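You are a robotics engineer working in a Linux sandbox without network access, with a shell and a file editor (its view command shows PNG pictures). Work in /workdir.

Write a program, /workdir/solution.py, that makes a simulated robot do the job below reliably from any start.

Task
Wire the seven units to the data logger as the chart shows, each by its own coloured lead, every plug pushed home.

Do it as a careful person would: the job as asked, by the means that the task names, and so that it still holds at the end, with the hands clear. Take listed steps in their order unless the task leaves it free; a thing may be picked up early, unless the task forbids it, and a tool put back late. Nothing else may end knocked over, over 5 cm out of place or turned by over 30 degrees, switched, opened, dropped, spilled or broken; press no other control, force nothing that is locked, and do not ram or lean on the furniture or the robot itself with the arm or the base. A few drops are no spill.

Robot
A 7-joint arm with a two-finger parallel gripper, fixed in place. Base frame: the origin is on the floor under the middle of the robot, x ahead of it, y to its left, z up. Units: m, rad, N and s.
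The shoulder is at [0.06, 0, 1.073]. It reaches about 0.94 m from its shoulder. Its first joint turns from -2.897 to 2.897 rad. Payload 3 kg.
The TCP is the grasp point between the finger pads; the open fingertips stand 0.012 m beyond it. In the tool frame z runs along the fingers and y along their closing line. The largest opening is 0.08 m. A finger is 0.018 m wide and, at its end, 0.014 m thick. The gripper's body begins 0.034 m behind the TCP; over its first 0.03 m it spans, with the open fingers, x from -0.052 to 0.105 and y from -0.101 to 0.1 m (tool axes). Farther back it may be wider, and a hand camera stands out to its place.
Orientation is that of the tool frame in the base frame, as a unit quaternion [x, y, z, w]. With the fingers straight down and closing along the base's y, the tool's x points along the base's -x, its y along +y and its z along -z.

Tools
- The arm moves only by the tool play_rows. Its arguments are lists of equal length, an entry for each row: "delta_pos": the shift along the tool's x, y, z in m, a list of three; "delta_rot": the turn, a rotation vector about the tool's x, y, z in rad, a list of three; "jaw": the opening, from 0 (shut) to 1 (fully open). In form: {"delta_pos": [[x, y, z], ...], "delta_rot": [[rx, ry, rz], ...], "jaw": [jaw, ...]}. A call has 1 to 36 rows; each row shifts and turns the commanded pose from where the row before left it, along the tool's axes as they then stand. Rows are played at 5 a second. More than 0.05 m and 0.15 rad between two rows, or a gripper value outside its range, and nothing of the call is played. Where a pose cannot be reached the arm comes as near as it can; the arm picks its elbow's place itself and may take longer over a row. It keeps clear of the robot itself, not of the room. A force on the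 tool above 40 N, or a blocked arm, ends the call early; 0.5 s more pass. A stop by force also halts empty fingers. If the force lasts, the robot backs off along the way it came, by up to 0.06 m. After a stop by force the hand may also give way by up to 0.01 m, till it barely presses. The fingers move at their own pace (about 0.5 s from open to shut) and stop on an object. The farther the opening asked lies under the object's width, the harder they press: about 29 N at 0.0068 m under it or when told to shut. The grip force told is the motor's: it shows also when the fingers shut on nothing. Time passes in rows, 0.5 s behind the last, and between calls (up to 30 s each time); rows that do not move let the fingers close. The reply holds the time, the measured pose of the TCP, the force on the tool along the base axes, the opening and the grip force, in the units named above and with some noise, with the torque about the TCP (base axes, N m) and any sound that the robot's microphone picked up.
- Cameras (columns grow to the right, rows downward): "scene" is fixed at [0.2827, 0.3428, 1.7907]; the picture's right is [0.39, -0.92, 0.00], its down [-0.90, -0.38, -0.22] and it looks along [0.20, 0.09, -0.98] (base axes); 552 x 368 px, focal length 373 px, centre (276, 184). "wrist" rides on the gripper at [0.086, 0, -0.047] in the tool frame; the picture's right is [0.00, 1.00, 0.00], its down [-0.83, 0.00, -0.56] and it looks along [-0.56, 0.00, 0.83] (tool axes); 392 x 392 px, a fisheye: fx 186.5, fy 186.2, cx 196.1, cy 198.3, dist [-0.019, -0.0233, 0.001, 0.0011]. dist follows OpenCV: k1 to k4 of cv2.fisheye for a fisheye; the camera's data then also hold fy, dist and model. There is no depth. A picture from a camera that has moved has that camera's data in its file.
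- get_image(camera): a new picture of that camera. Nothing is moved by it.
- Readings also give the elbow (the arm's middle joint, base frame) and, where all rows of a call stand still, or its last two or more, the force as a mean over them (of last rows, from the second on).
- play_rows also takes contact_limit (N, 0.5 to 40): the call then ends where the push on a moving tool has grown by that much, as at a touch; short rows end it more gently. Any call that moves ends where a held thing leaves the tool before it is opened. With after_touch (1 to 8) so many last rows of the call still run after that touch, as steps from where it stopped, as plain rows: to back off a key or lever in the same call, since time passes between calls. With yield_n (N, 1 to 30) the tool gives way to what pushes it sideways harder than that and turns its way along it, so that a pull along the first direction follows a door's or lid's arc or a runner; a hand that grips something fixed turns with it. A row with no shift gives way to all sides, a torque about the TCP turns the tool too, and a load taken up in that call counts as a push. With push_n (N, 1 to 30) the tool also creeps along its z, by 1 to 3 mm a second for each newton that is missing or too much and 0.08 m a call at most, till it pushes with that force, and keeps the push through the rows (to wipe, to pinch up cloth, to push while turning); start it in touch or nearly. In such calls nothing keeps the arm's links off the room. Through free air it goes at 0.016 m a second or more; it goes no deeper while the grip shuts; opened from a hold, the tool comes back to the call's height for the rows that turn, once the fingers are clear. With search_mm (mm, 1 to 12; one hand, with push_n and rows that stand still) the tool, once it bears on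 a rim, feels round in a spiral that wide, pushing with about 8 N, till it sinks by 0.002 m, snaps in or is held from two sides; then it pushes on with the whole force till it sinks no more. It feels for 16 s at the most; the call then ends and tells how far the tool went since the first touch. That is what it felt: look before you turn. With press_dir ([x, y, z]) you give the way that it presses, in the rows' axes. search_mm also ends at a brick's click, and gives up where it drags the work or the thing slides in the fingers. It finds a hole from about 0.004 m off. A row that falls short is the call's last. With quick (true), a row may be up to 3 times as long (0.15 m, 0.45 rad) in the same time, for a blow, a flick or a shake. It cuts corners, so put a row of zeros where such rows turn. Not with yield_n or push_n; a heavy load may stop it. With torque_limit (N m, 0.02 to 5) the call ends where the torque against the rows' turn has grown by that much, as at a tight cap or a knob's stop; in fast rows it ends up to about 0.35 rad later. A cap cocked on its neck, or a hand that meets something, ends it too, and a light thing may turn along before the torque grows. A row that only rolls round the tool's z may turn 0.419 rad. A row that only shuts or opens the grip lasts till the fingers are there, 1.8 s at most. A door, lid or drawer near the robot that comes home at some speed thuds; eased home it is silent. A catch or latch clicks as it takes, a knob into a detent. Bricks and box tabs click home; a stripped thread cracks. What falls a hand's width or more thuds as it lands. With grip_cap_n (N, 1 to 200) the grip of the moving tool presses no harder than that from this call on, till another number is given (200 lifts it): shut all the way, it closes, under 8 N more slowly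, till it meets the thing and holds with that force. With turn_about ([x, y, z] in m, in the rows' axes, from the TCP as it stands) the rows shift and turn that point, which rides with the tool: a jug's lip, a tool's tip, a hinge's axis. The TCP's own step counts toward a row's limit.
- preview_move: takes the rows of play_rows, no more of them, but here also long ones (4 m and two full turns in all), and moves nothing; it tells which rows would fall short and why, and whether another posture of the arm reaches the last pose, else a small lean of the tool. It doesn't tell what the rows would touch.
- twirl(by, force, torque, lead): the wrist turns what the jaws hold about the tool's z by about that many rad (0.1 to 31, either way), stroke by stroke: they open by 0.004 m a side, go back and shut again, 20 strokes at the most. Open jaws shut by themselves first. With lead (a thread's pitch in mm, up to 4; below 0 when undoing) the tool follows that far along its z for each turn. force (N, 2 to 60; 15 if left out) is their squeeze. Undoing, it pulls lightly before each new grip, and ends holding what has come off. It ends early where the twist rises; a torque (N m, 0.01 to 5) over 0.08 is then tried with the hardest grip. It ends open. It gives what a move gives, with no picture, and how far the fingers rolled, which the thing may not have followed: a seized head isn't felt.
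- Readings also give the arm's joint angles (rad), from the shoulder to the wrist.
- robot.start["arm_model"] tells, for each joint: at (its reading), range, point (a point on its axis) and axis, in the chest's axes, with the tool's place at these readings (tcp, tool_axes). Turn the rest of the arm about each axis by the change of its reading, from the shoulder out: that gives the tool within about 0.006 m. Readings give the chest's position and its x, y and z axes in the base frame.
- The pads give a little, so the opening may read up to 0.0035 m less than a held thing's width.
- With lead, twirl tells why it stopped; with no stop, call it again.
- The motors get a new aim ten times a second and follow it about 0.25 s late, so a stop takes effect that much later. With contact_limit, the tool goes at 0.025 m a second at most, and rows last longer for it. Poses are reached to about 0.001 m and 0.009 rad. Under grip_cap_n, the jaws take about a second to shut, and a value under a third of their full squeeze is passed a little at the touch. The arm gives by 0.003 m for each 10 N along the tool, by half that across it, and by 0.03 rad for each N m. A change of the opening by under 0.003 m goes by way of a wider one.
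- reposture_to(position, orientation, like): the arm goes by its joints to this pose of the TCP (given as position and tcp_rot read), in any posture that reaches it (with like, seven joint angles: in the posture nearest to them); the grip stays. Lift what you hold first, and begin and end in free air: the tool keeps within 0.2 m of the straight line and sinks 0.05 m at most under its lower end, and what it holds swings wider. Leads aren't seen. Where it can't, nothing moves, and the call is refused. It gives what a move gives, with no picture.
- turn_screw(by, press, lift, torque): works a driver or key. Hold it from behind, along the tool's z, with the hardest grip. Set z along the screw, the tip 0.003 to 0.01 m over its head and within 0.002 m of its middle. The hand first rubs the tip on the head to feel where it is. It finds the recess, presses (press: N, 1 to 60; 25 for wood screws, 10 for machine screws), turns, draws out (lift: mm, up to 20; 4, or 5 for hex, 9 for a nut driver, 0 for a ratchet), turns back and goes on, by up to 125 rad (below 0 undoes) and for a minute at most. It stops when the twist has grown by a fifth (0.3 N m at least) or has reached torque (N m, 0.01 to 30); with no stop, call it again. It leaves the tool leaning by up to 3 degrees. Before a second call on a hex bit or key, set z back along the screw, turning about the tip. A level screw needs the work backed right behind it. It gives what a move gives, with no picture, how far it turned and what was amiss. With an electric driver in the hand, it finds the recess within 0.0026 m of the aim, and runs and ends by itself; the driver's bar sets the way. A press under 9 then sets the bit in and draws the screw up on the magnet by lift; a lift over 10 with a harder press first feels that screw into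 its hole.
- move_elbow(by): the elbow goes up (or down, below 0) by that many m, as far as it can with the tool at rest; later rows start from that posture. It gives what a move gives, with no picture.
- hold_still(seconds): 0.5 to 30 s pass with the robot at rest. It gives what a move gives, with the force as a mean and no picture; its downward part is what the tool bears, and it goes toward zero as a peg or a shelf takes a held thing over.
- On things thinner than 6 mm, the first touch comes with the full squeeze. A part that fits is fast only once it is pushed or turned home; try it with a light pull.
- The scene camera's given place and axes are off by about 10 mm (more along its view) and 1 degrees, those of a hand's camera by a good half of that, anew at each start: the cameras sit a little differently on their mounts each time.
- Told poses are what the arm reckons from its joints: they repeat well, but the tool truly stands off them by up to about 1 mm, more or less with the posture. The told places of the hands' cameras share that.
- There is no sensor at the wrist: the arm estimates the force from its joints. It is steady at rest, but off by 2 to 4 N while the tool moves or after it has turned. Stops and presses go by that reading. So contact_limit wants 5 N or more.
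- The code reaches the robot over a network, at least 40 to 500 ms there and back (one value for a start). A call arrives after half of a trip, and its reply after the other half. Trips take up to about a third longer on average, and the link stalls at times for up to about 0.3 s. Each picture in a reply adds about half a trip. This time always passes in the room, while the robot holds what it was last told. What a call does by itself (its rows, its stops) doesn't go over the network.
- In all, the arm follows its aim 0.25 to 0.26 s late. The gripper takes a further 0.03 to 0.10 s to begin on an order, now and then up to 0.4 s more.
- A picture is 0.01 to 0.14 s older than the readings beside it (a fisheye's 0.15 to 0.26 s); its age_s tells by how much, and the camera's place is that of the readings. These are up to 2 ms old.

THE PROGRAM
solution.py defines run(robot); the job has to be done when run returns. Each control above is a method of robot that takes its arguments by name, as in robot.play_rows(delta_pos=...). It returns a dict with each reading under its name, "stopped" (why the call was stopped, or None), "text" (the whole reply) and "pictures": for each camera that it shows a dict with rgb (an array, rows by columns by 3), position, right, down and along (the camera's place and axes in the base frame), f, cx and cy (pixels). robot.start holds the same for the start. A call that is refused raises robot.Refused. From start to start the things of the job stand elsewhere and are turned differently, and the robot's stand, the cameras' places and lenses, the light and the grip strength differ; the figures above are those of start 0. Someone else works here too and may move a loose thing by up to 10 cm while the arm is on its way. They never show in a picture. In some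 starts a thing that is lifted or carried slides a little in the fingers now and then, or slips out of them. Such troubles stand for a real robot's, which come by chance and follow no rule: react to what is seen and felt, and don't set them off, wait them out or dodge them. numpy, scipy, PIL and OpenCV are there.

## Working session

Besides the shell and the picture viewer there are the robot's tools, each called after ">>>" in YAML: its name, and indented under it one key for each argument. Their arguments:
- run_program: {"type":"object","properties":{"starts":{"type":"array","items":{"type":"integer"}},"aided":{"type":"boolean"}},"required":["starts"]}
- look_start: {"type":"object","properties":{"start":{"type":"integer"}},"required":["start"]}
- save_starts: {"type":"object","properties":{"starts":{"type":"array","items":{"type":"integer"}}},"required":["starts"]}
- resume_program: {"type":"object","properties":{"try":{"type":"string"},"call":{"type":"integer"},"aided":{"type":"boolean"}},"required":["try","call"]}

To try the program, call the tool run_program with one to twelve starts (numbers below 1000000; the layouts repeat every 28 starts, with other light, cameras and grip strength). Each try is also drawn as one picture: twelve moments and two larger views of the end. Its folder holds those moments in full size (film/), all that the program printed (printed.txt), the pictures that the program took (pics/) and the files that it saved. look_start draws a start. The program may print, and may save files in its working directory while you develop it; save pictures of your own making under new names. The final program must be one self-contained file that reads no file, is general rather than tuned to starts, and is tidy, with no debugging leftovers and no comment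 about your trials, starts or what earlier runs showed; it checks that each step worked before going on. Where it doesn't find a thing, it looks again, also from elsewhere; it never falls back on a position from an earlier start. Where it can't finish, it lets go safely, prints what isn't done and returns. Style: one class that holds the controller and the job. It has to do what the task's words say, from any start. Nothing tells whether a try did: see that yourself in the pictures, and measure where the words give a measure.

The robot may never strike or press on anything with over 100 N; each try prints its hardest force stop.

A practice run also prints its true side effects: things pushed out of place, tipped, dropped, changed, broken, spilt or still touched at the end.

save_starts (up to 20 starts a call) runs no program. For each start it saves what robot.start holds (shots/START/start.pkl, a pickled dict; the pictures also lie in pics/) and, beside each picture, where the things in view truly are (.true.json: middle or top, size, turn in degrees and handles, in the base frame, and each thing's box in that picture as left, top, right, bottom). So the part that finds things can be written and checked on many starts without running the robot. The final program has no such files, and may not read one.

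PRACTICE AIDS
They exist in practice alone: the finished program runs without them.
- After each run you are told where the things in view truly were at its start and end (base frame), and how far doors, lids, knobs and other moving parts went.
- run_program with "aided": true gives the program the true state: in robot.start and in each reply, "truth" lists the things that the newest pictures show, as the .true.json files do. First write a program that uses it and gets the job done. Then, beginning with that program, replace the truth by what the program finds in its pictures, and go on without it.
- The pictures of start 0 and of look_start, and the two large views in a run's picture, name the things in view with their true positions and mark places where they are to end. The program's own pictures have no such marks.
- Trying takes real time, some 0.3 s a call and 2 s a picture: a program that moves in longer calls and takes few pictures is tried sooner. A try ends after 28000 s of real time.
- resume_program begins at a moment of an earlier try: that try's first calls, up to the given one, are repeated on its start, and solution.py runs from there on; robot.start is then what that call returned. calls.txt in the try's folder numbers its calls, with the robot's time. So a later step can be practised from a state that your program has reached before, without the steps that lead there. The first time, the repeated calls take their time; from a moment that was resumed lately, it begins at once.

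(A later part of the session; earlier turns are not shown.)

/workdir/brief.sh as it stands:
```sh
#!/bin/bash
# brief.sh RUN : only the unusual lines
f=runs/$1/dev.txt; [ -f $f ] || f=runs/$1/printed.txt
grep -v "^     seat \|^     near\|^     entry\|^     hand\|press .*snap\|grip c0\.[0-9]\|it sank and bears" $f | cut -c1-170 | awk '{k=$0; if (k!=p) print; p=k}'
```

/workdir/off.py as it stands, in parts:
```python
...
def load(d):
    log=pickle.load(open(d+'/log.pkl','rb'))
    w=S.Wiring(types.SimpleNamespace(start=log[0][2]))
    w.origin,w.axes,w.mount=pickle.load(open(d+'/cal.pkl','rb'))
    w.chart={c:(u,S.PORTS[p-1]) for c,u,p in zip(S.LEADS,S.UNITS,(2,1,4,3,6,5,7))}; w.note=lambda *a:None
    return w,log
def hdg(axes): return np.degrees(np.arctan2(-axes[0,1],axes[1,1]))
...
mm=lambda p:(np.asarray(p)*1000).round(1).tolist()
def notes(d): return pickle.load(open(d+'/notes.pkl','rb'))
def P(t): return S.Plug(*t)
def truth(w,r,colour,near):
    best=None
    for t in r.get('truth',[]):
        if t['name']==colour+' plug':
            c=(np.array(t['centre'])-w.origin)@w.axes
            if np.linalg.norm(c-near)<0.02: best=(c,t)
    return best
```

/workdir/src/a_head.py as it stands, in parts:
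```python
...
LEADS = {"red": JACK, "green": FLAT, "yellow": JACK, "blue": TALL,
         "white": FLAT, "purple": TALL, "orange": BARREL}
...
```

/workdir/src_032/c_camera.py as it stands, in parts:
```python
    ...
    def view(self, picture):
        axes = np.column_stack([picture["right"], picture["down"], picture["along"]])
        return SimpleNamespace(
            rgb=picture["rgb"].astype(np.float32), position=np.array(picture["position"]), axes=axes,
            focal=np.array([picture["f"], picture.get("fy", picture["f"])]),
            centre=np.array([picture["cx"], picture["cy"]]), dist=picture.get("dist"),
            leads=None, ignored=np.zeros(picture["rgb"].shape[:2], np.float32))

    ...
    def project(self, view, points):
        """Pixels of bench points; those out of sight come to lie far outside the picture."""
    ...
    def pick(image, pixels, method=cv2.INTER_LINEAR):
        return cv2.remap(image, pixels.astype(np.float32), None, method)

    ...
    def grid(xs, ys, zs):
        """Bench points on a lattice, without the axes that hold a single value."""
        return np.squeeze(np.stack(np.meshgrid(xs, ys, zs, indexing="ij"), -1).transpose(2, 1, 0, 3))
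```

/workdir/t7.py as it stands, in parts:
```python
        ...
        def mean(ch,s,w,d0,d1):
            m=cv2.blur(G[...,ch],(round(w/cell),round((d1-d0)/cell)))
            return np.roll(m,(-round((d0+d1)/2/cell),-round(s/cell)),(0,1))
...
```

>>> run_program:
  starts: [66,64,39,69,55,28,30]
  aided: true

```text
start 66: the program ran to its end; ended at 778 s after 511 calls; force stops 0; side effects: none; picture: runs/035_start66/film.png
truly, at the start (base frame, m): red lead middle [0.457, 0.132, 0.743]; red plug middle [0.595, 0.134, 0.746], turned -99.0 degrees; red plug middle [0.587, 0.087, 0.746], turned -99.0 degrees; green lead middle [0.478, 0.286, 0.743]; green plug middle [0.603, 0.233, 0.746], turned -123.0 degrees; green plug middle [0.577, 0.193, 0.746], turned -123.0 degrees; yellow lead middle [0.513, -0.169, 0.743]; yellow plug middle [0.614, -0.076, 0.746], turned -57.0 degrees; yellow plug middle [0.64, -0.116, 0.746], turned -57.0 degrees; blue lead middle [0.439, -0.021, 0.743]; blue plug middle [0.562, 0.04, 0.747], turned -74.0 degrees; blue plug middle [0.575, -0.006, 0.747], turned -74.0 degrees; white lead middle [0.442, -0.36, 0.745]; white plug middle [0.57, -0.32, 0.746], turned -63.0 degrees; white plug middle [0.549, -0.276, 0.746], turned -65.0 degrees; purple lead middle [0.488, -0.303, 0.744]
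truly, at the end (base frame, m): red lead middle [0.569, 0.095, 0.764]; red plug middle [0.668, 0.265, 0.78], turned -89.0 degrees; red plug middle [0.668, -0.071, 0.78], turned -90.0 degrees; green lead middle [0.547, 0.087, 0.758]; green plug middle [0.665, 0.19, 0.78], turned -90.0 degrees; green plug middle [0.666, -0.033, 0.78], turned -90.0 degrees; yellow lead middle [0.552, -0.016, 0.76]; yellow plug middle [0.668, 0.115, 0.78], turned -90.0 degrees; yellow plug middle [0.668, -0.147, 0.78], turned -90.0 degrees; blue lead middle [0.539, -0.039, 0.757]; blue plug middle [0.667, 0.04, 0.78], turned -90.0 degrees; blue plug middle [0.668, -0.109, 0.78], turned -90.0 degrees; white lead middle [0.541, -0.298, 0.761]; white plug middle [0.666, -0.335, 0.78], turned -90.0 degrees; white plug middle [0.666, -0.223, 0.78], turned -90.0 degrees; purple lead middle [0.546, -0.297, 0.759]
FILLED 14 draws 4 pops 0 notes 0

start 64: the program ran to its end; ended at 739 s after 428 calls; force stops 0; side effects: none; picture: runs/035_start64/film.png
truly, at the start (base frame, m): red lead middle [0.305, 0.426, 0.743]; red plug middle [0.337, 0.56, 0.746], turned -24.0 degrees; red plug middle [0.381, 0.541, 0.746], turned -24.0 degrees; green lead middle [0.165, 0.469, 0.743]; green plug middle [0.221, 0.592, 0.746], turned -35.0 degrees; green plug middle [0.261, 0.565, 0.746], turned -35.0 degrees; yellow lead middle [0.451, 0.333, 0.743]; yellow plug middle [0.557, 0.419, 0.746], turned -54.0 degrees; yellow plug middle [0.579, 0.381, 0.746], turned -59.0 degrees; blue lead middle [0.405, 0.367, 0.744]; blue plug middle [0.46, 0.49, 0.747], turned -32.0 degrees; blue plug middle [0.501, 0.466, 0.747], turned -34.0 degrees; white lead middle [0.584, 0.126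, 0.743]; white plug middle [0.69, 0.21, 0.746], turned -41.0 degrees; white plug middle [0.654, 0.242, 0.746], turned -41.0 degrees; purple lead middle [0.506, 0.169, 0.743]
truly, at the end (base frame, m): red lead middle [0.369, 0.506, 0.76]; red plug middle [0.32, 0.695, 0.78], turned -45.0 degrees; red plug middle [0.558, 0.457, 0.78], turned -45.0 degrees; green lead middle [0.366, 0.475, 0.759]; green plug middle [0.371, 0.64, 0.78], turned -45.0 degrees; green plug middle [0.529, 0.482, 0.779], turned -46.0 degrees; yellow lead middle [0.44, 0.412, 0.759]; yellow plug middle [0.426, 0.589, 0.78], turned -45.0 degrees; yellow plug middle [0.612, 0.403, 0.78], turned -45.0 degrees; blue lead middle [0.443, 0.39, 0.756]; blue plug middle [0.479, 0.536, 0.78], turned -45.0 degrees; blue plug middle [0.585, 0.43, 0.78], turned -45.0 degrees; white lead middle [0.608, 0.222, 0.757]; white plug middle [0.743, 0.269, 0.78], turned -45.0 degrees; white plug middle [0.664, 0.348, 0.78], turned -45.0 degrees; purple lead middle [0.632, 0.21, 0.76]
FILLED 14 draws 0 pops 0 notes 0

start 39: the program ran to its end; ended at 806 s after 576 calls; force stops 0; side effects: none; picture: runs/035_start39/film.png
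truly, at the start (base frame, m): red lead middle [0.171, 0.388, 0.743]; red plug middle [0.284, 0.466, 0.746], turned -59.0 degrees; red plug middle [0.303, 0.428, 0.746], turned -64.0 degrees; green lead middle [0.101, 0.397, 0.744]; green plug middle [0.186, 0.512, 0.746], turned -43.0 degrees; green plug middle [0.192, 0.479, 0.746], turned -34.0 degrees; yellow lead middle [0.387, 0.181, 0.744]; yellow plug middle [0.443, 0.305, 0.746], turned -37.0 degrees; yellow plug middle [0.483, 0.28, 0.746], turned -38.0 degrees; blue lead middle [0.311, 0.248, 0.743]; blue plug middle [0.368, 0.373, 0.747], turned -34.0 degrees; blue plug middle [0.407, 0.346, 0.747], turned -34.0 degrees; white lead middle [0.588, 0.014, 0.743]; white plug middle [0.676, 0.116, 0.746], turned -31.0 degrees; white plug middle [0.635, 0.141, 0.746], turned -31.0 degrees; purple lead middle [0.43, 0.193, 0.744]
truly, at the end (base frame, m): red lead middle [0.299, 0.437, 0.763]; red plug middle [0.25, 0.624, 0.78], turned -44.0 degrees; red plug middle [0.487, 0.386, 0.78], turned -45.0 degrees; green lead middle [0.292, 0.409, 0.757]; green plug middle [0.301, 0.57, 0.78], turned -45.0 degrees; green plug middle [0.457, 0.412, 0.78], turned -51.0 degrees; yellow lead middle [0.367, 0.343, 0.76]; yellow plug middle [0.356, 0.518, 0.78], turned -45.0 degrees; yellow plug middle [0.541, 0.333, 0.78], turned -45.0 degrees; blue lead middle [0.369, 0.322, 0.757]; blue plug middle [0.408, 0.465, 0.78], turned -45.0 degrees; blue plug middle [0.514, 0.359, 0.78], turned -45.0 degrees; white lead middle [0.544, 0.144, 0.757]; white plug middle [0.672, 0.198, 0.78], turned -45.0 degrees; white plug middle [0.593, 0.277, 0.78], turned -45.0 degrees; purple lead middle [0.56, 0.14, 0.762]
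FILLED 14 draws 7 pops 0 notes 0

start 69: the program ran to its end; ended at 824 s after 489 calls; force stops 0; side effects: none; picture: runs/035_start69/film.png
truly, at the start (base frame, m): red lead middle [0.282, 0.242, 0.742]; red plug middle [0.337, 0.369, 0.746], turned -33.0 degrees; red plug middle [0.377, 0.342, 0.746], turned -33.0 degrees; green lead middle [0.226, 0.473, 0.743]; green plug middle [0.335, 0.552, 0.746], turned -64.0 degrees; green plug middle [0.356, 0.508, 0.746], turned -64.0 degrees; yellow lead middle [0.522, 0.155, 0.744]; yellow plug middle [0.526, 0.294, 0.746], turned -10.0 degrees; yellow plug middle [0.573, 0.28, 0.746], turned -13.0 degrees; blue lead middle [0.418, 0.277, 0.743]; blue plug middle [0.484, 0.397, 0.747], turned -39.0 degrees; blue plug middle [0.521, 0.367, 0.747], turned -39.0 degrees; white lead middle [0.566, 0.048, 0.746]; white plug middle [0.702, 0.06, 0.746], turned -73.0 degrees; white plug middle [0.686, 0.106, 0.746], turned -72.0 degrees; purple lead middle [0.601, 0.051, 0.744]
truly, at the end (base frame, m): red lead middle [0.405, 0.397, 0.767]; red plug middle [0.356, 0.589, 0.78], turned -45.0 degrees; red plug middle [0.593, 0.351, 0.78], turned -45.0 degrees; green lead middle [0.397, 0.38, 0.76]; green plug middle [0.407, 0.534, 0.78], turned -45.0 degrees; green plug middle [0.565, 0.376, 0.78], turned -45.0 degrees; yellow lead middle [0.483, 0.301, 0.758]; yellow plug middle [0.462, 0.483, 0.78], turned -45.0 degrees; yellow plug middle [0.647, 0.297, 0.78], turned -45.0 degrees; blue lead middle [0.475, 0.287, 0.756]; blue plug middle [0.514, 0.43, 0.78], turned -45.0 degrees; blue plug middle [0.62, 0.324, 0.78], turned -45.0 degrees; white lead middle [0.637, 0.186, 0.765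]; white plug middle [0.699, 0.242, 0.78], turned -45.0 degrees; white plug middle [0.778, 0.163, 0.78], turned -46.0 degrees; purple lead middle [0.667, 0.105, 0.759]
FILLED 14 draws 3 pops 0 notes 0

start 55: the program ran to its end; ended at 669 s after 466 calls; force stops 0; side effects: none; picture: runs/035_start55/film.png
truly, at the start (base frame, m): red lead middle [0.338, 0.256, 0.743]; red plug middle [0.348, 0.393, 0.746], turned -14.0 degrees; red plug middle [0.395, 0.381, 0.746], turned -14.0 degrees; green lead middle [0.207, 0.387, 0.743]; green plug middle [0.294, 0.49, 0.746], turned -50.0 degrees; green plug middle [0.325, 0.453, 0.746], turned -50.0 degrees; yellow lead middle [0.509, 0.138, 0.743]; yellow plug middle [0.548, 0.27, 0.746], turned -26.0 degrees; yellow plug middle [0.591, 0.249, 0.746], turned -26.0 degrees; blue lead middle [0.478, 0.22, 0.743]; blue plug middle [0.5, 0.355, 0.747], turned -19.0 degrees; blue plug middle [0.545, 0.339, 0.747], turned -19.0 degrees; white lead middle [0.675, 0.029, 0.743]; white plug middle [0.78, 0.114, 0.746], turned -41.0 degrees; white plug middle [0.743, 0.146, 0.746], turned -41.0 degrees; purple lead middle [0.573, 0.072, 0.743]
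truly, at the end (base frame, m): red lead middle [0.405, 0.4, 0.761]; red plug middle [0.356, 0.589, 0.78], turned -45.0 degrees; red plug middle [0.594, 0.351, 0.78], turned -45.0 degrees; green lead middle [0.402, 0.369, 0.76]; green plug middle [0.407, 0.534, 0.78], turned -45.0 degrees; green plug middle [0.565, 0.376, 0.78], turned -45.0 degrees; yellow lead middle [0.473, 0.308, 0.76]; yellow plug middle [0.462, 0.483, 0.78], turned -45.0 degrees; yellow plug middle [0.647, 0.297, 0.78], turned -45.0 degrees; blue lead middle [0.479, 0.283, 0.757]; blue plug middle [0.514, 0.43, 0.78], turned -45.0 degrees; blue plug middle [0.62, 0.324, 0.78], turned -45.0 degrees; white lead middle [0.643, 0.116, 0.758]; white plug middle [0.778, 0.163, 0.78], turned -45.0 degrees; white plug middle [0.699, 0.242, 0.78], turned -45.0 degrees; purple lead middle [0.667, 0.104, 0.76]
FILLED 14 draws 2 pops 0 notes 0

start 28: the program ran to its end; ended at 899 s after 551 calls; force stops 0; side effects: none; picture: runs/035_start28/film.png
truly, at the start (base frame, m): red lead middle [0.348, 0.452, 0.745]; red plug middle [0.413, 0.588, 0.746], turned -30.0 degrees; red plug middle [0.423, 0.54, 0.747], turned -16.0 degrees; green lead middle [0.187, 0.62, 0.743]; green plug middle [0.3, 0.693, 0.746], turned -67.0 degrees; green plug middle [0.319, 0.649, 0.746], turned -67.0 degrees; yellow lead middle [0.458, 0.371, 0.744]; yellow plug middle [0.575, 0.45, 0.746], turned -62.0 degrees; yellow plug middle [0.584, 0.412, 0.746], turned -60.0 degrees; blue lead middle [0.353, 0.392, 0.744]; blue plug middle [0.435, 0.477, 0.747], turned -66.0 degrees; blue plug middle [0.478, 0.471, 0.747], turned -49.0 degrees; white lead middle [0.674, 0.16, 0.743]; white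 plug middle [0.757, 0.267, 0.746], turned -28.0 degrees; white plug middle [0.715, 0.289, 0.746], turned -28.0 degrees; purple lead middle [0.509, 0.35, 0.744]
truly, at the end (base frame, m): red lead middle [0.409, 0.538, 0.764]; red plug middle [0.356, 0.73, 0.78], turned 97.0 degrees; red plug middle [0.594, 0.493, 0.78], turned -74.0 degrees; green lead middle [0.402, 0.51, 0.763]; green plug middle [0.407, 0.676, 0.78], turned -45.0 degrees; green plug middle [0.565, 0.517, 0.78], turned -45.0 degrees; yellow lead middle [0.459, 0.476, 0.763]; yellow plug middle [0.462, 0.624, 0.78], turned -45.0 degrees; yellow plug middle [0.647, 0.439, 0.78], turned -45.0 degrees; blue lead middle [0.471, 0.431, 0.76]; blue plug middle [0.515, 0.57, 0.78], turned -44.0 degrees; blue plug middle [0.62, 0.465, 0.78], turned -45.0 degrees; white lead middle [0.646, 0.254, 0.759]; white plug middle [0.778, 0.304, 0.781], turned -45.0 degrees; white plug middle [0.699, 0.383, 0.78], turned -45.0 degrees; purple lead middle [0.666, 0.246, 0.761]
FILLED 14 draws 5 pops 0 notes 1

start 30: the program ran to its end; ended at 845 s after 602 calls; force stops 0; side effects: none; picture: runs/035_start30/film.png
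truly, at the start (base frame, m): red lead middle [0.21, 0.363, 0.744]; red plug middle [0.256, 0.494, 0.746], turned -36.0 degrees; red plug middle [0.3, 0.466, 0.746], turned -29.0 degrees; green lead middle [0.112, 0.556, 0.743]; green plug middle [0.21, 0.649, 0.746], turned -57.0 degrees; green plug middle [0.236, 0.609, 0.746], turned -57.0 degrees; yellow lead middle [0.428, 0.235, 0.743]; yellow plug middle [0.458, 0.369, 0.746], turned -22.0 degrees; yellow plug middle [0.502, 0.351, 0.746], turned -22.0 degrees; blue lead middle [0.25, 0.443, 0.743]; blue plug middle [0.37, 0.517, 0.747], turned -66.0 degrees; blue plug middle [0.38, 0.469, 0.747], turned -63.0 degrees; white lead middle [0.576, 0.123, 0.743]; white plug middle [0.684, 0.208, 0.746], turned -38.0 degrees; white plug middle [0.647, 0.236, 0.746], turned -41.0 degrees; purple lead middle [0.532, 0.136, 0.744]
truly, at the end (base frame, m): red lead middle [0.311, 0.499, 0.761]; red plug middle [0.25, 0.695, 0.78], turned -45.0 degrees; red plug middle [0.487, 0.457, 0.78], turned -45.0 degrees; green lead middle [0.297, 0.475, 0.761]; green plug middle [0.301, 0.64, 0.78], turned -45.0 degrees; green plug middle [0.459, 0.482, 0.78], turned -45.0 degrees; yellow lead middle [0.366, 0.414, 0.761]; yellow plug middle [0.356, 0.589, 0.78], turned -45.0 degrees; yellow plug middle [0.541, 0.403, 0.78], turned -45.0 degrees; blue lead middle [0.364, 0.408, 0.757]; blue plug middle [0.408, 0.536, 0.78], turned -45.0 degrees; blue plug middle [0.514, 0.43, 0.78], turned -45.0 degrees; white lead middle [0.541, 0.231, 0.76]; white plug middle [0.593, 0.348, 0.78], turned -45.0 degrees; white plug middle [0.672, 0.269, 0.78], turned -45.0 degrees; purple lead middle [0.55, 0.221, 0.758]
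FILLED 14 draws 7 pops 0 notes 0
```

```bash
cd /workdir; ./brief.sh 035_start39; grep "seat" runs/035_start39/dev.txt; echo; ./brief.sh 035_start28; grep -n "red" -A4 runs/035_start28/dev.txt | head -60
```

```text
     touch [92.0, -200.0, 0.0] -1.4 [-0.1, 0.0, -0.5] 0.7414 0.752
frame [0.5493 0.3431 0.74  ] mount [2.7, 1.4, -3.4, 6.0, 6.2, -1.7]
order ('white', 'blue', 'green', 'orange', 'red', 'yellow', 'purple') {('white', 'purple'): 1.8, ('blue', 'yellow'): 1.2, ('green', 'red'): 0.9, ('green', 'yellow'): 0.3,
[162] t=223 green->FORCE at [-377.8, -135.5] 2 m0.94 grip c13.0 h2 d3 sh RUN50 hold 1.4 b48 (c0.5 h-12 d48)
[162] t=223 green->port 1 at [-350.6, -155.2] 12 m0.96 grip c2.6 h29 d6 sh hold 1.0 b28 (c0.3 h9 d28)
     search [0.9, -3.3, 0.5] snap [0.6, -0.6, -1.5]
[262] t=372 red->port 2 at [-231.7, -26.2] 18 m0.95 grip c14.7 h1 d3 RUN20 hold 1.4 b48 (c0.3 h18 d48)
[289] t=409 red->port 2 at [-231.1, -26.1] 20 m0.94 grip None hold 1.3 b44 (c0.3 h17 d44)
   DRAW [289] t=409 red [-231.1, -26.1] 1.3 b44 (c0.3 h17 d44) to [-231.1, -80.0]
[312] t=436 red->port 2 at [-192.8, -26.4] -13 m0.89 grip None hold 2.7 b48 (c1.1 h-16 d48 AS-10)
   DRAW [312] t=436 red [-192.8, -26.4] 2.7 b48 (c1.1 h-16 d48 AS-10) to [-92.8, -100.0]
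[335] t=466 red->port 2 at [-57.1, -66.3] -48 m0.92 grip None hold 2.3 b48 (c0.5 h-33 d48)
   DRAW [335] t=466 red [-57.1, -66.3] 2.3 b48 (c0.5 h-33 d48) to [-107.1, -130.0]
[358] t=496 red->port 2 at [-66.7, -84.1] -37 m0.95 grip c7.3 h-29 d6 RUN35 hold 2.4 b28 (c0.3 h-37 d28)
[385] t=538 yellow->BUMPER at [-36.2, -101.8] 1 m0.92 grip c3.1 h1 d3 AS-40 hold 1.5 b48 (c0.3 h1 d48)
[410] t=574 yellow->BUMPER at [-52.0, -54.2] -7 m0.90 grip c18.6 h-7 d6 sh RUN20 hold 6.1 b48 (c2.0 h8 d48 AS-30)
   DRAW [410] t=574 yellow [-52.0, -54.2] 6.1 b48 (c2.0 h8 d48 AS-30) to [-102.0, -140.0]
[455] t=638 purple->TRACKER at [107.9, -86.0] -26 m0.93 grip c9.0 h-26 d1 sh RUN20 hold 3.6 b96 (c0.3 h-26 d96)
[455] t=638 purple->port 5 at [64.1, -61.0] -29 m0.85 grip c3.6 h-12 d3 RUN50 hold 1.1 b36 (c0.3 h-29 d36)
   DRAW [455] t=638 purple [64.1, -61.0] 1.1 b36 (c0.3 h-29 d36) to [34.1, -90.0]
[475] t=666 purple->TRACKER at [108.0, -86.6] -24 m0.94 grip c9.9 h-24 d1 RUN20 hold 4.0 b160 (c0.3 h2 d159)
[500] t=703 purple->TRACKER at [108.8, -85.6] -19 m0.93 grip c8.2 h-28 d3 sh RUN20 hold 3.7 b112 (c0.3 h-28 d112)
   DRAW [500] t=703 purple [108.8, -85.6] 3.7 b112 (c0.3 h-28 d112) to [-12.8, -231.1]
[519] t=728 purple->TRACKER at [86.4, -138.8] -32 m0.81 grip c9.5 h-32 d6 sh RUN35 hold 1.4 b36 (c0.3 h-35 d36)
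   DRAW [519] t=728 purple [86.4, -138.8] 1.4 b36 (c0.3 h-35 d36) to [56.4, -200.0]
[542] t=757 purple->TRACKER at [89.2, -188.5] -26 m0.93 grip c3.2 h-26 d6 sh RUN20 hold 1.4 b28 (c0.3 h-26 d28)
     seat FORCE [-0.8, 1.5, -1.5] m0.96
     seat BEACON [-1.2, 0.6, -1.0] m0.88
     seat CAMERA [0.4, 0.7, -1.5] m0.93
     seat BUMPER [-0.2, 1.4, 0.1] m0.96
     seat port 3 [0.4, 0.4, -1.5] m0.96
     seat port 1 [-1.9, -1.0, 0.3] m0.92
     seat port 2 [0.1, 0.3, -0.9] m0.95
     seat port 4 [0.4, 0.3, -0.3] m0.95
     seat port 6 [-0.6, -1.4, -0.9] m0.98
     seat port 7 [0.2, 0.6, -0.5] m0.96
     seat port 5 [-0.6, 0.4, -1.4] m0.94
     seat SONAR [-1.3, -1.3, -0.0] m0.95
     seat 12 V [-0.1, 0.4, -1.1] m0.95
     seat TRACKER [-0.1, 0.1, -1.8] m0.95

     touch [44.0, -200.0, 0.0] -0.2 [0.5, -0.8, 1.3] 0.7404 0.7522
frame [0.655  0.4463 0.7402] mount [-0.5, -6.2, -2.5, 0.1, 3.3, -15.8]
order ('orange', 'yellow', 'purple', 'white', 'blue', 'green', 'red') {('orange', 'white'): 0.9, ('yellow', 'purple'): 0.9, ('yellow', 'blue'): 1.1, ('yellow', 'red'): 2.
[140] t=224 yellow->port 4 at [-25.4, -28.6] -27 m0.92 grip None hold 1.8 b28 (c0.5 h-13 d28)
   DRAW [140] t=224 yellow [-25.4, -28.6] 1.8 b28 (c0.5 h-13 d28) to [-65.4, -80.0]
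[185] t=295 purple->port 5 at [30.1, -71.6] -66 m0.95 grip None hold 5.4 b64 (c1.6 h-34 d64 AS-30)
     press [0.1, -3.5, 1.0]  [0.0, -0.4, 0.3]
     regrip [-0.1, 4.4, 0.4] snap [-5.4, -25.5, 5.4]
[240] t=382 white->port 6 at [136.3, -23.6] 24 m0.97 grip None hold 1.9 b32 (c0.5 h10 d32)
[240] t=382 white->SONAR at [164.7, -11.1] 76 m0.95 grip None hold 5.6 b148 (c0.5 h16 d141)
   DRAW [240] t=382 white [136.3, -23.6] 1.9 b32 (c0.5 h10 d32) to [186.3, -80.0]
[260] t=413 white->port 6 at [170.6, -22.4] 43 m0.96 grip None hold 7.8 b160 (c0.3 h37 d160)
[260] t=413 white->port 6 at [184.3, -68.4] 4 m0.97 grip c1.0 h4 d3 sh hold 2.1 b9 (c1.0 h4 d9 sh)
[285] t=455 white->SONAR at [172.2, -22.8] 38 m0.99 grip None hold 1.9 b40 (c0.9 h6 d40)
   DRAW [285] t=455 white [172.2, -22.8] 1.9 b40 (c0.9 h6 d40) to [182.2, -80.0]
[330] t=524 blue->CAMERA at [-184.6, -126.1] -14 m0.78 grip c1.9 h-40 d1 hold None
[355] t=564 blue->CAMERA at [-190.6, -119.7] 3 m0.75 grip c11.8 h-14 d1 AS30 hold 4.6 b132 (c0.5 h77 d125)
   DRAW [355] t=564 blue [-190.6, -119.7] 4.6 b132 (c0.5 h77 d125) to [-41.2, -256.3]
[374] t=596 blue->CAMERA at [-144.9, -177.9] 37 m0.77 grip c16.9 h54 d6 hold 4.8 b120 (c0.6 h97 d117 fl2)
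   DRAW [374] t=596 blue [-144.9, -177.9] 4.8 b120 (c0.6 h97 d117 fl2) to [52.4, -235.4]
[393] t=628 blue->CAMERA at [-61.1, -200.2] 57 m0.91 grip c10.9 h65 d3 sh hold 7.7 b116 (c0.5 h117 d113)
   [401] t=648.1 stop: stopped in row 9: the held thing left the tool; the commanded pose is now the me [0.5, -0.2, -2.4]
the blue plug slipped or caught on its way
[412] t=660 blue->CAMERA at [-69.0, -197.9] 59 m0.93 grip c11.6 h68 d2 sh hold 6.8 b120 (c0.5 h122 d117)
     search [0.1, -9.5, 0.3]  [0.4, -13.8, 1.9]
[492] t=804 red->BEACON at [-277.7, -176.0] 75 m0.88 grip c11.6 h75 d1 hold 3.1 b48 (c0.9 h77 d48)
3:order ('orange', 'yellow', 'purple', 'white', 'blue', 'green', 'red') {('orange', 'white'): 0.9, ('yellow', 'purple'): 0.9, ('yellow', 'blue'): 1.1, ('yellow', 'red'): 2.1, ('purple', 'red'): 0.6, ('blue', 'red'): 1.0, ('green', 'red'): 0.2}
4-[62] t=97 orange->port 7 at [244.3, -164.6] 16 m0.93 grip c0.4 h8 d0 hold None
5-[62] t=97 orange->12 V at [290.6, -151.0] 17 m0.94 grip c0.0 h17 d2 hold None
6-     near [-0.1, 0.7, -2.0] pitch 5 m0.94
7-     hand port 7 tilt 14 w 0.0125 []
--
87:[492] t=804 red->BEACON at [-277.7, -176.0] 75 m0.88 grip c11.6 h75 d1 hold 3.1 b48 (c0.9 h77 d48)
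88:[492] t=804 red->port 2 at [-207.9, -79.8] 25 m0.90 grip c0.7 h25 d3 AS-10 hold None
89-     near [-1.2, -1.2, 0.9] pitch 3 m0.92
90-     hand port 2 tilt 14 w 0.0112 [([0.5, 4.3, 0.8], 90)]
91-     entry [-0.2, -5.1, -1.2]  [-0.0, 0.7, 1.2]
92-     press [-0.2, -0.9, -1.1] snap [0.6, -0.7, -1.7]
93:[518] t=848 red->BEACON at [-278.5, -175.7] 77 m0.93 grip c0.0 h77 d2 hold None
94-     near [-0.2, 0.8, -1.5] pitch 3 m0.96
95-     hand BEACON tilt 14 w 0.0112 [([0.4, 2.2, -0.9], 90)]
96-     entry [-0.2, -3.3, 0.4]  [-0.4, 0.8, 0.0]
97-     press [-0.3, 1.0, 0.6] snap [4.6, -18.2, 4.6]
```

View /workdir/runs/035_start39/film.png

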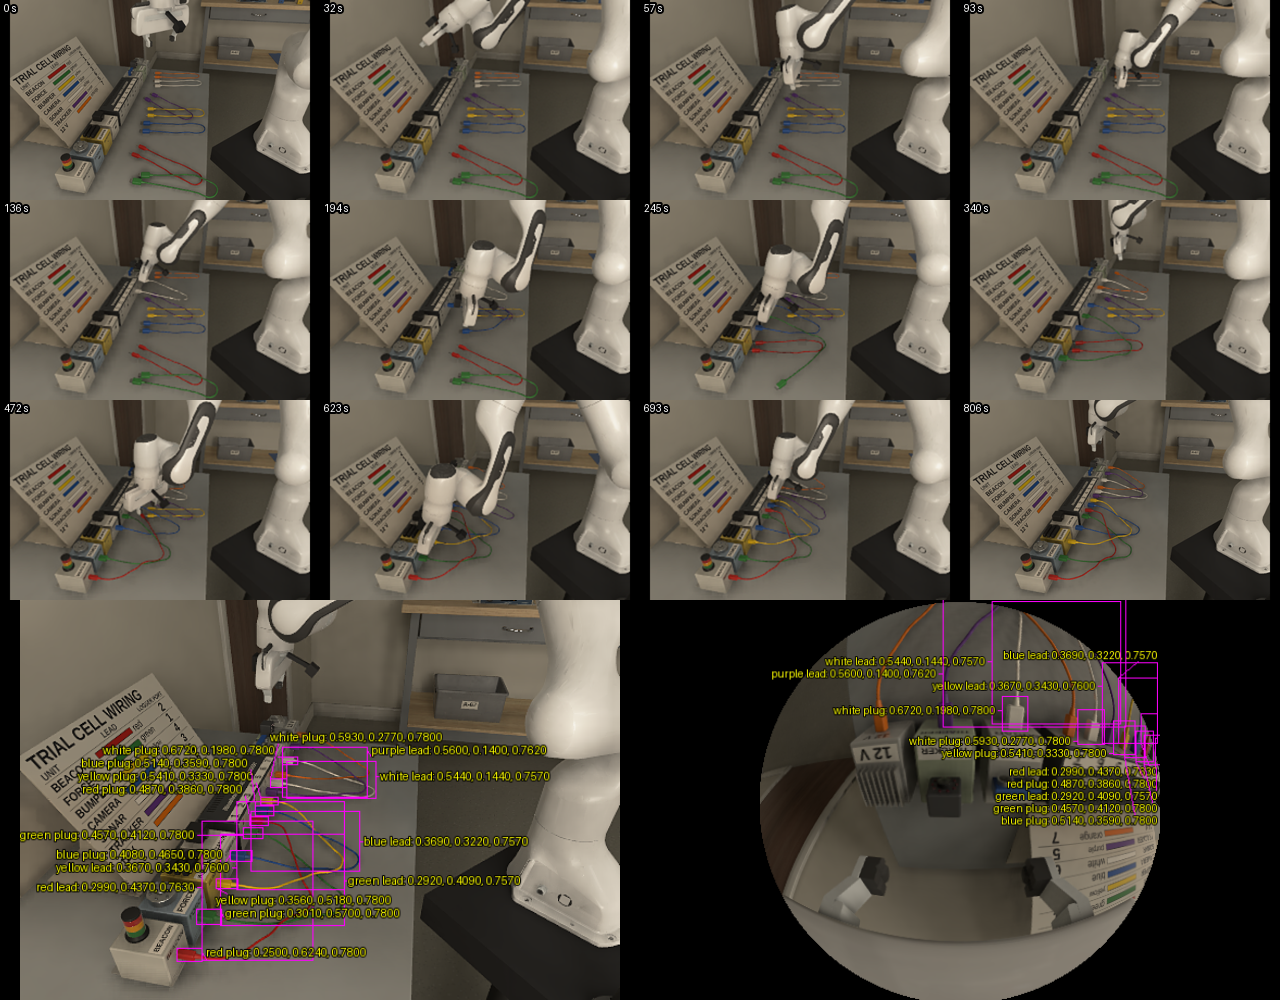

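```bash
cd /workdir && cat t38.py; cat > t43.py <<'E'
from off import *
import glob,os
for p in sorted(glob.glob('runs/03[5-9]*/notes.pkl')):
    d=os.path.dirname(p); w,log=load(d); N=notes(d); out=[]
    for n in N:
        if n[0]=='seat':
            v,k,q=n[2]; q=P(q); t=truth(w,log[v][2],q.colour,q.centre)
            tr=None if t is None else (round((t[1]['yaw']-np.degrees(np.arctan2(w.axes[1,0],w.axes[0,0]))+180)%360-180),mm(t[0]-[k[1],-0.014,0.04]),t[1].get('tilt'))
            h=hdg(q.axes)
            if abs(h)>2.5 or (tr and abs(tr[0])>1): print(d[5:],v,k[0],'fit %.1f'%h,mm(q.centre-[k[1],-0.014,0.04]),'true',tr)
E
python3 t43.py; python3 - <<'E'
from off import *
d='runs/035_start39'; w,log=load(d)
last=None
for i,l in enumerate(log):
    t=truth(w,l[2],'green',np.array([-0.114,-0.014,0.04]))
    if t:
        k=(t[1]['yaw'],mm(t[0]-[-0.114,-0.014,0.04]))
        if k[0]!=last: print(i,k)
        last=k[0]
E
grep -n "green" -A4 runs/035_start39/dev.txt | sed -n 1,30p
```

```text
from off import *
from solution import *
import glob,os
from multiprocessing import Pool
def one(d):
    w,log=load(d); out=[]
    for what,n,a,pose,filled in notes(d):
        if what!='seat': continue
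        v=w.view(log[a[0]][2]['pictures']['wrist']); socket=[s for s in UNITS+PORTS if s.name==a[1][0]][0]; old=P(a[2])
        home=w.seated(socket,old.colour)
        face = w.grid(socket.x + np.linspace(-0.04, 0.04, 5), 0.0, [0, SOCKET_Z, HOUSING_Z])
        v.ignored = w.shape(v, [face]) * (1 - w.outline(v, [home]))
        new=w.fit_plug([v],old,[0.002,0.001,0,0,0,0.1])
        t=truth(w,log[a[0]][2],old.colour,home.centre)
        if t:
            y=np.radians(t[1]['yaw']+90);h=np.array([np.cos(y),np.sin(y),0])@w.axes
            t=(mm(t[0]-home.centre),round(np.degrees(np.arctan2(-h[0],h[1]))),t[1].get('tilt'))
        out.append((d[5:],socket.name,round(float(old.match),2),mm(old.centre-home.centre),round(float(new.match),2),mm(new.centre-home.centre),round(float(hdg(new.axes)),1),t))
    return out
ds=[os.path.dirname(p) for p in sorted(glob.glob('runs/*/notes.pkl')) if int(p[5:8]) in (*range(16,19),30)]
with Pool(2) as p: R=sum(p.map(one,ds),[])
pickle.dump(R,open('v/seat.pkl','wb'))
print(len(R)); H=np.array([r[6] for r in R]); print(np.percentile(np.abs(H),[50,90,99]))
for r in R:
    if r[2]<0.86 or abs(r[6])>3 or (r[7] and (abs(r[7][1])>2 or abs(r[7][2]-90)>3 or r[7][0][1]<-1.3)): print(r)
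035_start28 537 BEACON fit -0.2 [-0.1, 0.3, -1.1] true (142, [0.4, 3.0, -0.2], 90)
035_start28 543 port 4 fit -2.8 [0.8, 0.5, -0.3] true (0, [-0.5, 3.2, -0.2], 90)
035_start28 543 port 2 fit -1.1 [0.2, 0.5, -1.2] true (-29, [-0.2, 3.8, -0.2], 90)
035_start28 550 12 V fit -2.7 [0.5, 0.6, -0.4] true None
035_start28 550 TRACKER fit -2.8 [0.9, 0.9, -1.2] true None
035_start30 592 CAMERA fit -2.5 [0.4, 0.6, -1.3] true (0, [-0.7, 2.7, -0.3], 90)
035_start30 601 TRACKER fit -5.6 [-3.3, -2.4, -1.7] true None
035_start39 563 BEACON fit 3.3 [-1.2, 0.6, -1.0] true (1, [2.2, 2.2, -0.0], 90)
035_start39 569 port 1 fit -1.9 [-1.9, -1.0, 0.3] true (-6, [-0.0, -2.2, -0.0], 91)
035_start64 415 BEACON fit 3.5 [-1.3, 0.7, -0.7] true (0, [1.2, 2.7, -0.6], 91)
035_start64 421 port 2 fit 2.7 [-1.8, 1.4, -0.5] true (0, [1.3, 2.5, -0.6], 90)
035_start64 421 port 1 fit 4.6 [-2.3, -0.5, -1.1] true (-1, [1.1, -0.3, -1.6], 94)
035_start64 424 port 5 fit 3.1 [-1.8, 1.2, -1.3] true None
170 (-45.0, [1.3, -14.9, -1.0])
175 (-44.0, [1.4, -2.2, -0.0])
195 (-45.0, [1.4, -2.2, -0.0])
272 (-50.0, [-0.0, -2.2, -0.0])
294 (-51.0, [-0.0, -2.2, -0.0])
3:order ('white', 'blue', 'green', 'orange', 'red', 'yellow', 'purple') {('white', 'purple'): 1.8, ('blue', 'yellow'): 1.2, ('green', 'red'): 0.9, ('green', 'yellow'): 0.3, ('orange', 'purple'): 0.8, ('red', 'yellow'): 0.6, ('yellow', 'purple'): 0.4}
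4-[62] t=83 white->SONAR at [247.8, -69.5] 14 m0.99 grip c0.0 h14 d2 hold None
5-[62] t=83 white->port 6 at [201.2, -81.3] 15 m0.99 grip c0.0 h15 d2 hold None
6-     near [-0.1, -0.1, 0.4] pitch -0 m0.95
7-     hand port 6 tilt 14 w 0.0174 [([1.5, -1.6, -0.0], 91)]
--
26:[162] t=223 green->FORCE at [-377.8, -135.5] 2 m0.94 grip c13.0 h2 d3 sh RUN50 hold 1.4 b48 (c0.5 h-12 d48)
27:[162] t=223 green->port 1 at [-350.6, -155.2] 12 m0.96 grip c2.6 h29 d6 sh hold 1.0 b28 (c0.3 h9 d28)
28-     near [-0.5, 0.0, 0.8] pitch -0 m0.93
29-     hand port 1 tilt 14 w 0.0169 [([1.3, 1.1, -1.0], 95)]
30-     entry [0.2, -7.7, -0.3]  [0.3, -1.6, -0.5]
31-   [175] t=254.9 stop: stopped in row 2: it sank and bears again, or is held from two sides; the comman [0.0, -0.9, -1.5]
--
33:[187] t=266 green->FORCE at [-383.2, -151.4] 55 m0.96 grip c0.0 h55 d2 hold None
34-     near [-0.2, 0.2, 0.1] pitch 2 m0.94
35-     hand FORCE tilt 14 w 0.0174 [([1.4, -1.1, 1.0], 91)]
36-     entry [0.2, -4.0, -0.8]  [-0.9, -0.9, -0.6]
37-     press [0.2, 0.7, -0.6] snap [3.6, -21.4, 2.1]
```

```bash
cd /workdir && cat > t44.py <<'E'
from off import *
ims=[]
for spec in sys.argv[1:]:
    d,name=spec.split(':'); d='runs/'+d; w,log=load(d)
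    n=[n for n in notes(d) if n[0]=='seat' and n[2][1][0]==name][-1]
    v=w.view(log[n[2][0]][2]['pictures']['wrist']); q=P(n[2][2]); x=n[2][1][1]
    g=w.grid(np.arange(x-0.04,x+0.04,0.0002),np.arange(0.02,-0.07,-0.0002),0.046)
    im=np.clip(w.pick(v.rgb,w.project(v,g),cv2.INTER_CUBIC)[...,::-1]*1.3,0,255).astype(np.uint8).copy()
    hw=S.LEADS[q.colour].width/2/0.0002
    cv2.rectangle(im,(int(200-hw),100),(int(200+hw),240),(255,255,0),1); cv2.putText(im,spec[4:],(3,15),0,0.5,(255,255,255))
    ims.append(im)
cv2.imwrite('v/a.png',np.hstack(ims))
E
python3 t44.py 035_start30:TRACKER "035_start39:port 1" "035_start64:port 1"; ./brief.sh 035_start30; grep -n "purple" -A4 runs/035_start30/dev.txt | tail -22
```

```text
     touch [-36.0, -200.0, 0.0] 0.0 [0.4, -0.6, 0.5] 0.7403 0.7523
frame [0.5492 0.411  0.7403] mount [-0.5, 6.6, -5.1, -1.6, 0.3, 7.4]
order ('purple', 'white', 'red', 'yellow', 'blue', 'green', 'orange') {('purple', 'white'): 1.7, ('purple', 'yellow'): 0.3, ('red', 'blue'): 1.3, ('red', 'green'): 1.9, (
[112] t=155 white->port 6 at [204.4, -30.9] 17 m0.97 grip c16.2 h0 d3 sh RUN50 hold 2.5 b56 (c0.3 h9 d56)
[112] t=155 white->port 6 at [239.5, -48.6] 13 m0.95 grip c72.4 h4 d6 sh RUN20 hold 3.2 b48 (c1.6 h-5 d48 AS30)
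   DRAW [112] t=155 white [204.4, -30.9] 2.5 b56 (c0.3 h9 d56) to [195.6, -134.5]
[131] t=182 white->port 6 at [236.0, -58.1] -18 m0.98 grip c34.7 h-18 d6 RUN50 hold 6.8 b224 (c0.3 h-27 d212)
[131] t=182 white->port 6 at [207.7, -62.1] 10 m0.98 grip c14.9 h10 d3 sh RUN35 hold 4.4 b208 (c0.3 h-39 d187)
   DRAW [131] t=182 white [207.7, -62.1] 4.4 b208 (c0.3 h-39 d187) to [103.0, -296.7]
[150] t=209 white->port 6 at [224.0, -132.3] -24 m0.90 grip c18.0 h2 d6 hold 3.1 b108 (c0.3 h-24 d108)
   DRAW [150] t=209 white [224.0, -132.3] 3.1 b108 (c0.3 h-24 d108) to [194.5, -300.0]
   REFIT white [441.3, -79.3, 6.0] m-0.01
[239] t=329 white->SONAR at [214.3, -118.5] -13 m0.00 grip None hold 3.8 b72 (c1.0 h-38 d69)
   DRAW [239] t=329 white [214.3, -118.5] 3.8 b72 (c1.0 h-38 d69) to [104.1, -131.6]
[258] t=354 white->SONAR at [201.2, -122.5] -72 m0.98 grip c7.8 h-72 d6 sh RUN50 hold 3.8 b26 (c3.1 h-57 d26 sh)
   DRAW [258] t=354 white [201.2, -122.5] 3.8 b26 (c3.1 h-57 d26 sh) to [221.2, -160.0]
     search [-0.2, -0.2, 0.1] snap [0.1, -1.7, 0.0]
[305] t=420 red->BEACON at [-265.3, -151.7] 10 m0.94 grip c1.0 h10 d3 sh hold None
[380] t=533 yellow->port 4 at [3.9, -76.1] -44 m0.92 grip c1.2 h-18 d2 hold None
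[455] t=637 green->FORCE at [-408.3, -71.1] -11 m0.93 grip c1.3 h-11 d2 AS-40 hold None
[455] t=637 green->port 1 at [-361.2, -81.7] -11 m0.89 grip c4.1 h-11 d3 RUN35 hold 1.2 b32 (c0.3 h-11 d32)
[481] t=675 green->port 1 at [-357.5, -57.9] 41 m0.88 grip c51.9 h15 d6 hold 4.6 b96 (c0.3 h23 d95)
   DRAW [481] t=675 green [-357.5, -57.9] 4.6 b96 (c0.3 h23 d95) to [-260.1, -237.8]
[500] t=701 green->port 1 at [-287.2, -126.9] 15 m0.93 grip c8.5 h15 d6 RUN35 hold 1.4 b32 (c0.3 h15 d32)
   DRAW [500] t=701 green [-287.2, -126.9] 1.4 b32 (c0.3 h15 d32) to [-267.2, -180.0]
3:order ('purple', 'white', 'red', 'yellow', 'blue', 'green', 'orange') {('purple', 'white'): 1.7, ('purple', 'yellow'): 0.3, ('red', 'blue'): 1.3, ('red', 'green'): 1.9, ('yellow', 'blue'): 0.3}
4:[62] t=84 purple->port 5 at [92.4, -102.1] 32 m0.93 grip c0.0 h32 d2 hold None
5:[62] t=84 purple->TRACKER at [133.7, -85.3] 30 m0.94 grip c0.0 h30 d2 hold None
6-     near [-0.5, 0.3, 0.8] pitch 5 m0.94
7-     hand TRACKER tilt 14 w 0.0151 []
8-     entry [-0.4, -4.9, 0.3]  [-1.3, 1.5, 0.2]
9-     press [-0.3, -0.6, 0.5] snap [0.5, -3.0, 1.7]
10:[87] t=120 purple->port 5 at [92.9, -102.2] 32 m0.95 grip c0.0 h32 d2 hold None
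11-     near [-0.4, 1.0, -0.3] pitch 7 m0.94
12-     hand port 5 tilt 14 w 0.0151 []
13-     entry [-0.5, -3.6, 0.4]  [0.4, -0.1, 0.1]
14-     press [-0.4, 1.2, 0.4] snap [-1.1, -17.5, 2.8]
```

View /workdir/v/a.png

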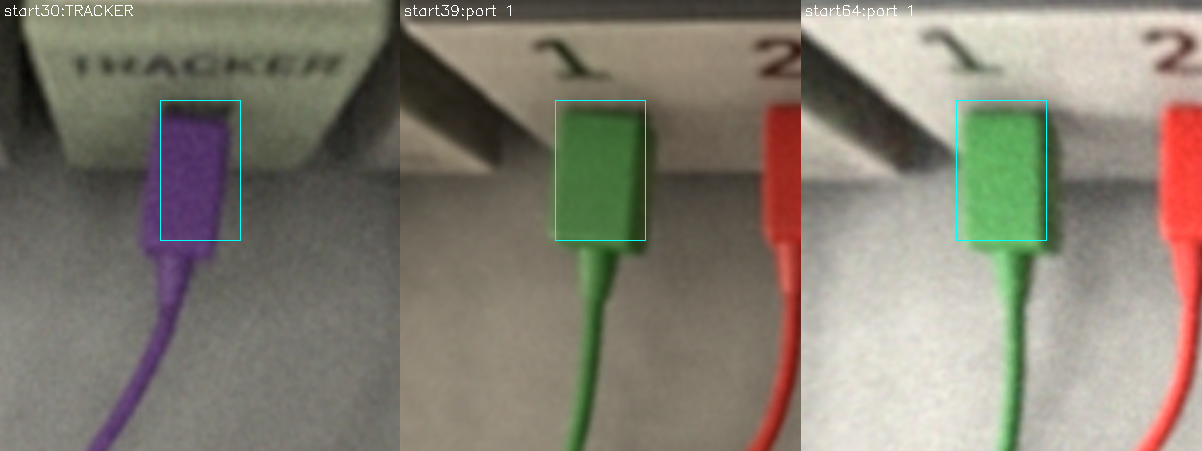

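```bash
cd /workdir && cat > t45.py <<'E'
from off import *
import glob,os,collections
R=collections.defaultdict(list)
for p in sorted(glob.glob('runs/03[015-9]*/notes.pkl')):
    d=os.path.dirname(p)
    try: w,log=load(d); N=notes(d)
    except Exception: continue
    for n in N:
        if n[0]=='seat':
            v,k,q=n[2]; q=P(q); t=truth(w,log[v][2],q.colour,q.centre)
            R[q.colour].append((d[5:],k[0],*mm(q.centre-[k[1],-0.014,0.04]),round(hdg(q.axes),1),*(mm(t[0]-[k[1],-0.014,0.04]) if t else [np.nan]*3)))
for c,r in R.items():
    a=np.array([x[2:] for x in r]); print(c,len(r),'fit mean',a[:,:4].mean(0).round(2),'sd',a[:,:4].std(0).round(2),'true',np.nanmean(a[:,4:],0).round(2),np.nanstd(a[:,4:],0).round(2))
    m=np.median(a,0)
    for x in r:
        if x[3]<m[1]-1.1 or abs(x[2])>1.9 or abs(x[5])>3.5: print('     ',x)
E
python3 t45.py 2>/dev/null
```

```text
red 44 fit mean [-0.55  0.58 -0.89  0.62] sd [0.51 0.42 0.32 1.34] true [ 0.54  2.55 -0.29] [0.91 0.74 0.23]
      ('031_start50', 'BEACON', -1.3, 1.2, -1.0, np.float64(4.1), -0.6, 2.7, -0.3)
green 45 fit mean [-0.48  1.   -1.08  0.29] sd [0.78 0.66 0.59 1.74] true [ 0.52  0.02 -0.45] [0.77 0.79 0.47]
      ('031_start50', 'port 1', -1.8, 2.1, -0.5, np.float64(3.7), 0.0, 0.4, -0.3)
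      ('031_start56', 'port 1', -2.1, 1.3, -0.5, np.float64(3.7), 0.9, 0.1, -0.5)
      ('031_start59', 'FORCE', -1.5, -0.3, -3.0, np.float64(-6.0), -0.9, -1.7, -1.3)
      ('031_start68', 'port 1', -0.4, -0.4, -2.2, np.float64(2.9), 1.5, -1.1, -1.4)
      ('035_start39', 'port 1', -1.9, -1.0, 0.3, np.float64(-1.9), -0.0, -2.2, -0.0)
      ('035_start64', 'port 1', -2.3, -0.5, -1.1, np.float64(4.6), 1.1, -0.3, -1.6)
yellow 47 fit mean [-0.01  1.26 -0.19 -0.21] sd [0.4  3.16 0.62 1.08] true [ 0.54  2.32 -0.3 ] [0.81 0.94 0.23]
      ('031_start68', 'port 4', -0.0, -1.3, -1.2, np.float64(-1.6), 0.6, 0.4, -0.4)
blue 47 fit mean [ 0.27  0.99 -1.49 -0.88] sd [0.52 2.57 0.52 0.93] true [ 0.47  1.99 -0.37] [0.79 0.73 0.31]
purple 46 fit mean [-0.34  0.54 -1.6  -0.22] sd [0.75 0.65 0.34 1.6 ] true [-0.03  2.1  -0.4 ] [0.71 0.24 0.22]
      ('035_start30', 'TRACKER', -3.3, -2.4, -1.7, np.float64(-5.6), nan, nan, nan)
white 49 fit mean [-0.52 -1.09 -0.68  0.57] sd [0.7  0.49 0.65 1.04] true [ 0.57 -0.22 -0.39] [0.89 0.98 0.49]
      ('031_start23', 'port 6', 1.1, -2.7, -0.7, np.float64(4.8), 0.8, -2.8, 0.1)
orange 44 fit mean [ 0.27  0.56 -0.58 -1.09] sd [0.31 0.5  0.45 0.98] true [nan nan nan] [nan nan nan]
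      ('031_start26', '12 V', 0.5, -1.0, -0.5, np.float64(-2.8), nan, nan, nan)
```

```bash
cd /workdir && cat > t46.py <<'E'
from off import *
import glob,os,collections
NOM={'red':2.5,'yellow':2.5,'blue':2.0,'purple':2.0,'green':0.0,'white':0.0,'orange':1.0}
rows=[]
for p in sorted(glob.glob('runs/03[015-9]*/notes.pkl')+glob.glob('runs/04*/notes.pkl')):
    d=os.path.dirname(p)
    if len(sys.argv)>1 and d[5:8] not in sys.argv[1:]: continue
    try: w,log=load(d); N=notes(d)
    except Exception: continue
    ins=[];cur=None
    for n in N:
        if n[0]=='in hand': cur=dict(col=n[2][1][0],name=n[2][2][0],x=n[2][2][1],steps=[]); ins.append(cur)
        elif n[0] in('entry','search','press','regrip') and cur is not None and len(n[2])==2 and abs(n[2][0][0]-cur['x'])<0.01:
            r=log[n[1]][2]; cur['steps'].append((n[0],bool(n[2][1]),mm(((np.array(r['position'])-w.origin)@w.axes-n[2][0])[1]),round(float((np.array(r['wrist_force'])@w.axes)[1])))); cur['n']=n[1]
    out=[]
    for c in ins:
        if 'n' not in c or not c['steps'][-1][1]: continue
        T=[(i,t) for i in range(c['n']+3,len(log)) for t in [truth(w,log[i][2],c['col'],np.array([c['x'],-0.014,0.04]))] if t and log[i][0]=='get_image']
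        if T: out.append((c,np.array([(t[0][1]+0.014)*1000-NOM[c['col']] for i,t in T]),[i for i,t in T]))
    if not out: continue
    base=np.median([o[1][0] for o in out])
    for c,a,I in out: rows.append((d[5:],c['name'],c['col'],c['steps'],round(a[0]-base,1),round(a[-1]-base,1),I[int(np.argmax(np.abs(a-a[0])>0.9))]))
by=collections.defaultdict(list)
for r in rows: by[[s[0] for s in r[3] if s[1]][0]].append(r[4])
for k,v in by.items(): print(k,len(v),np.percentile(v,[0,10,50,90,100]))
for r in rows:
    if r[4]<-1.0 or r[5]<-1.0: print(r)
E
python3 t46.py
```

```text
press 196 [-1.  -0.5  0.   0.4  1.2]
search 27 [-0.8  -0.54 -0.1   0.24  0.3 ]
regrip 3 [-0.6  -0.56 -0.4   0.16  0.3 ]
entry 1 [-0.6 -0.6 -0.6 -0.6 -0.6]
('030_start16', 'SONAR', 'white', [('entry', False, -8.2, -1), ('search', True, -1.6, -1)], np.float64(-0.0), np.float64(-2.1), 688)
('030_start19', 'BUMPER', 'yellow', [('entry', False, -5.1, -2), ('press', True, 0.2, -2)], np.float64(0.4), np.float64(-2.4), 317)
('030_start20', 'BUMPER', 'yellow', [('entry', False, -3.5, -1), ('press', True, 1.1, -18)], np.float64(-0.1), np.float64(-2.2), 268)
('031_start68', 'BUMPER', 'yellow', [('entry', False, -4.2, 1), ('press', True, -0.2, -2)], np.float64(0.0), np.float64(-1.4), 551)
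('031_start68', 'port 4', 'yellow', [('entry', False, -3.1, 0), ('press', True, 0.9, -20)], np.float64(0.2), np.float64(-1.9), 551)
```

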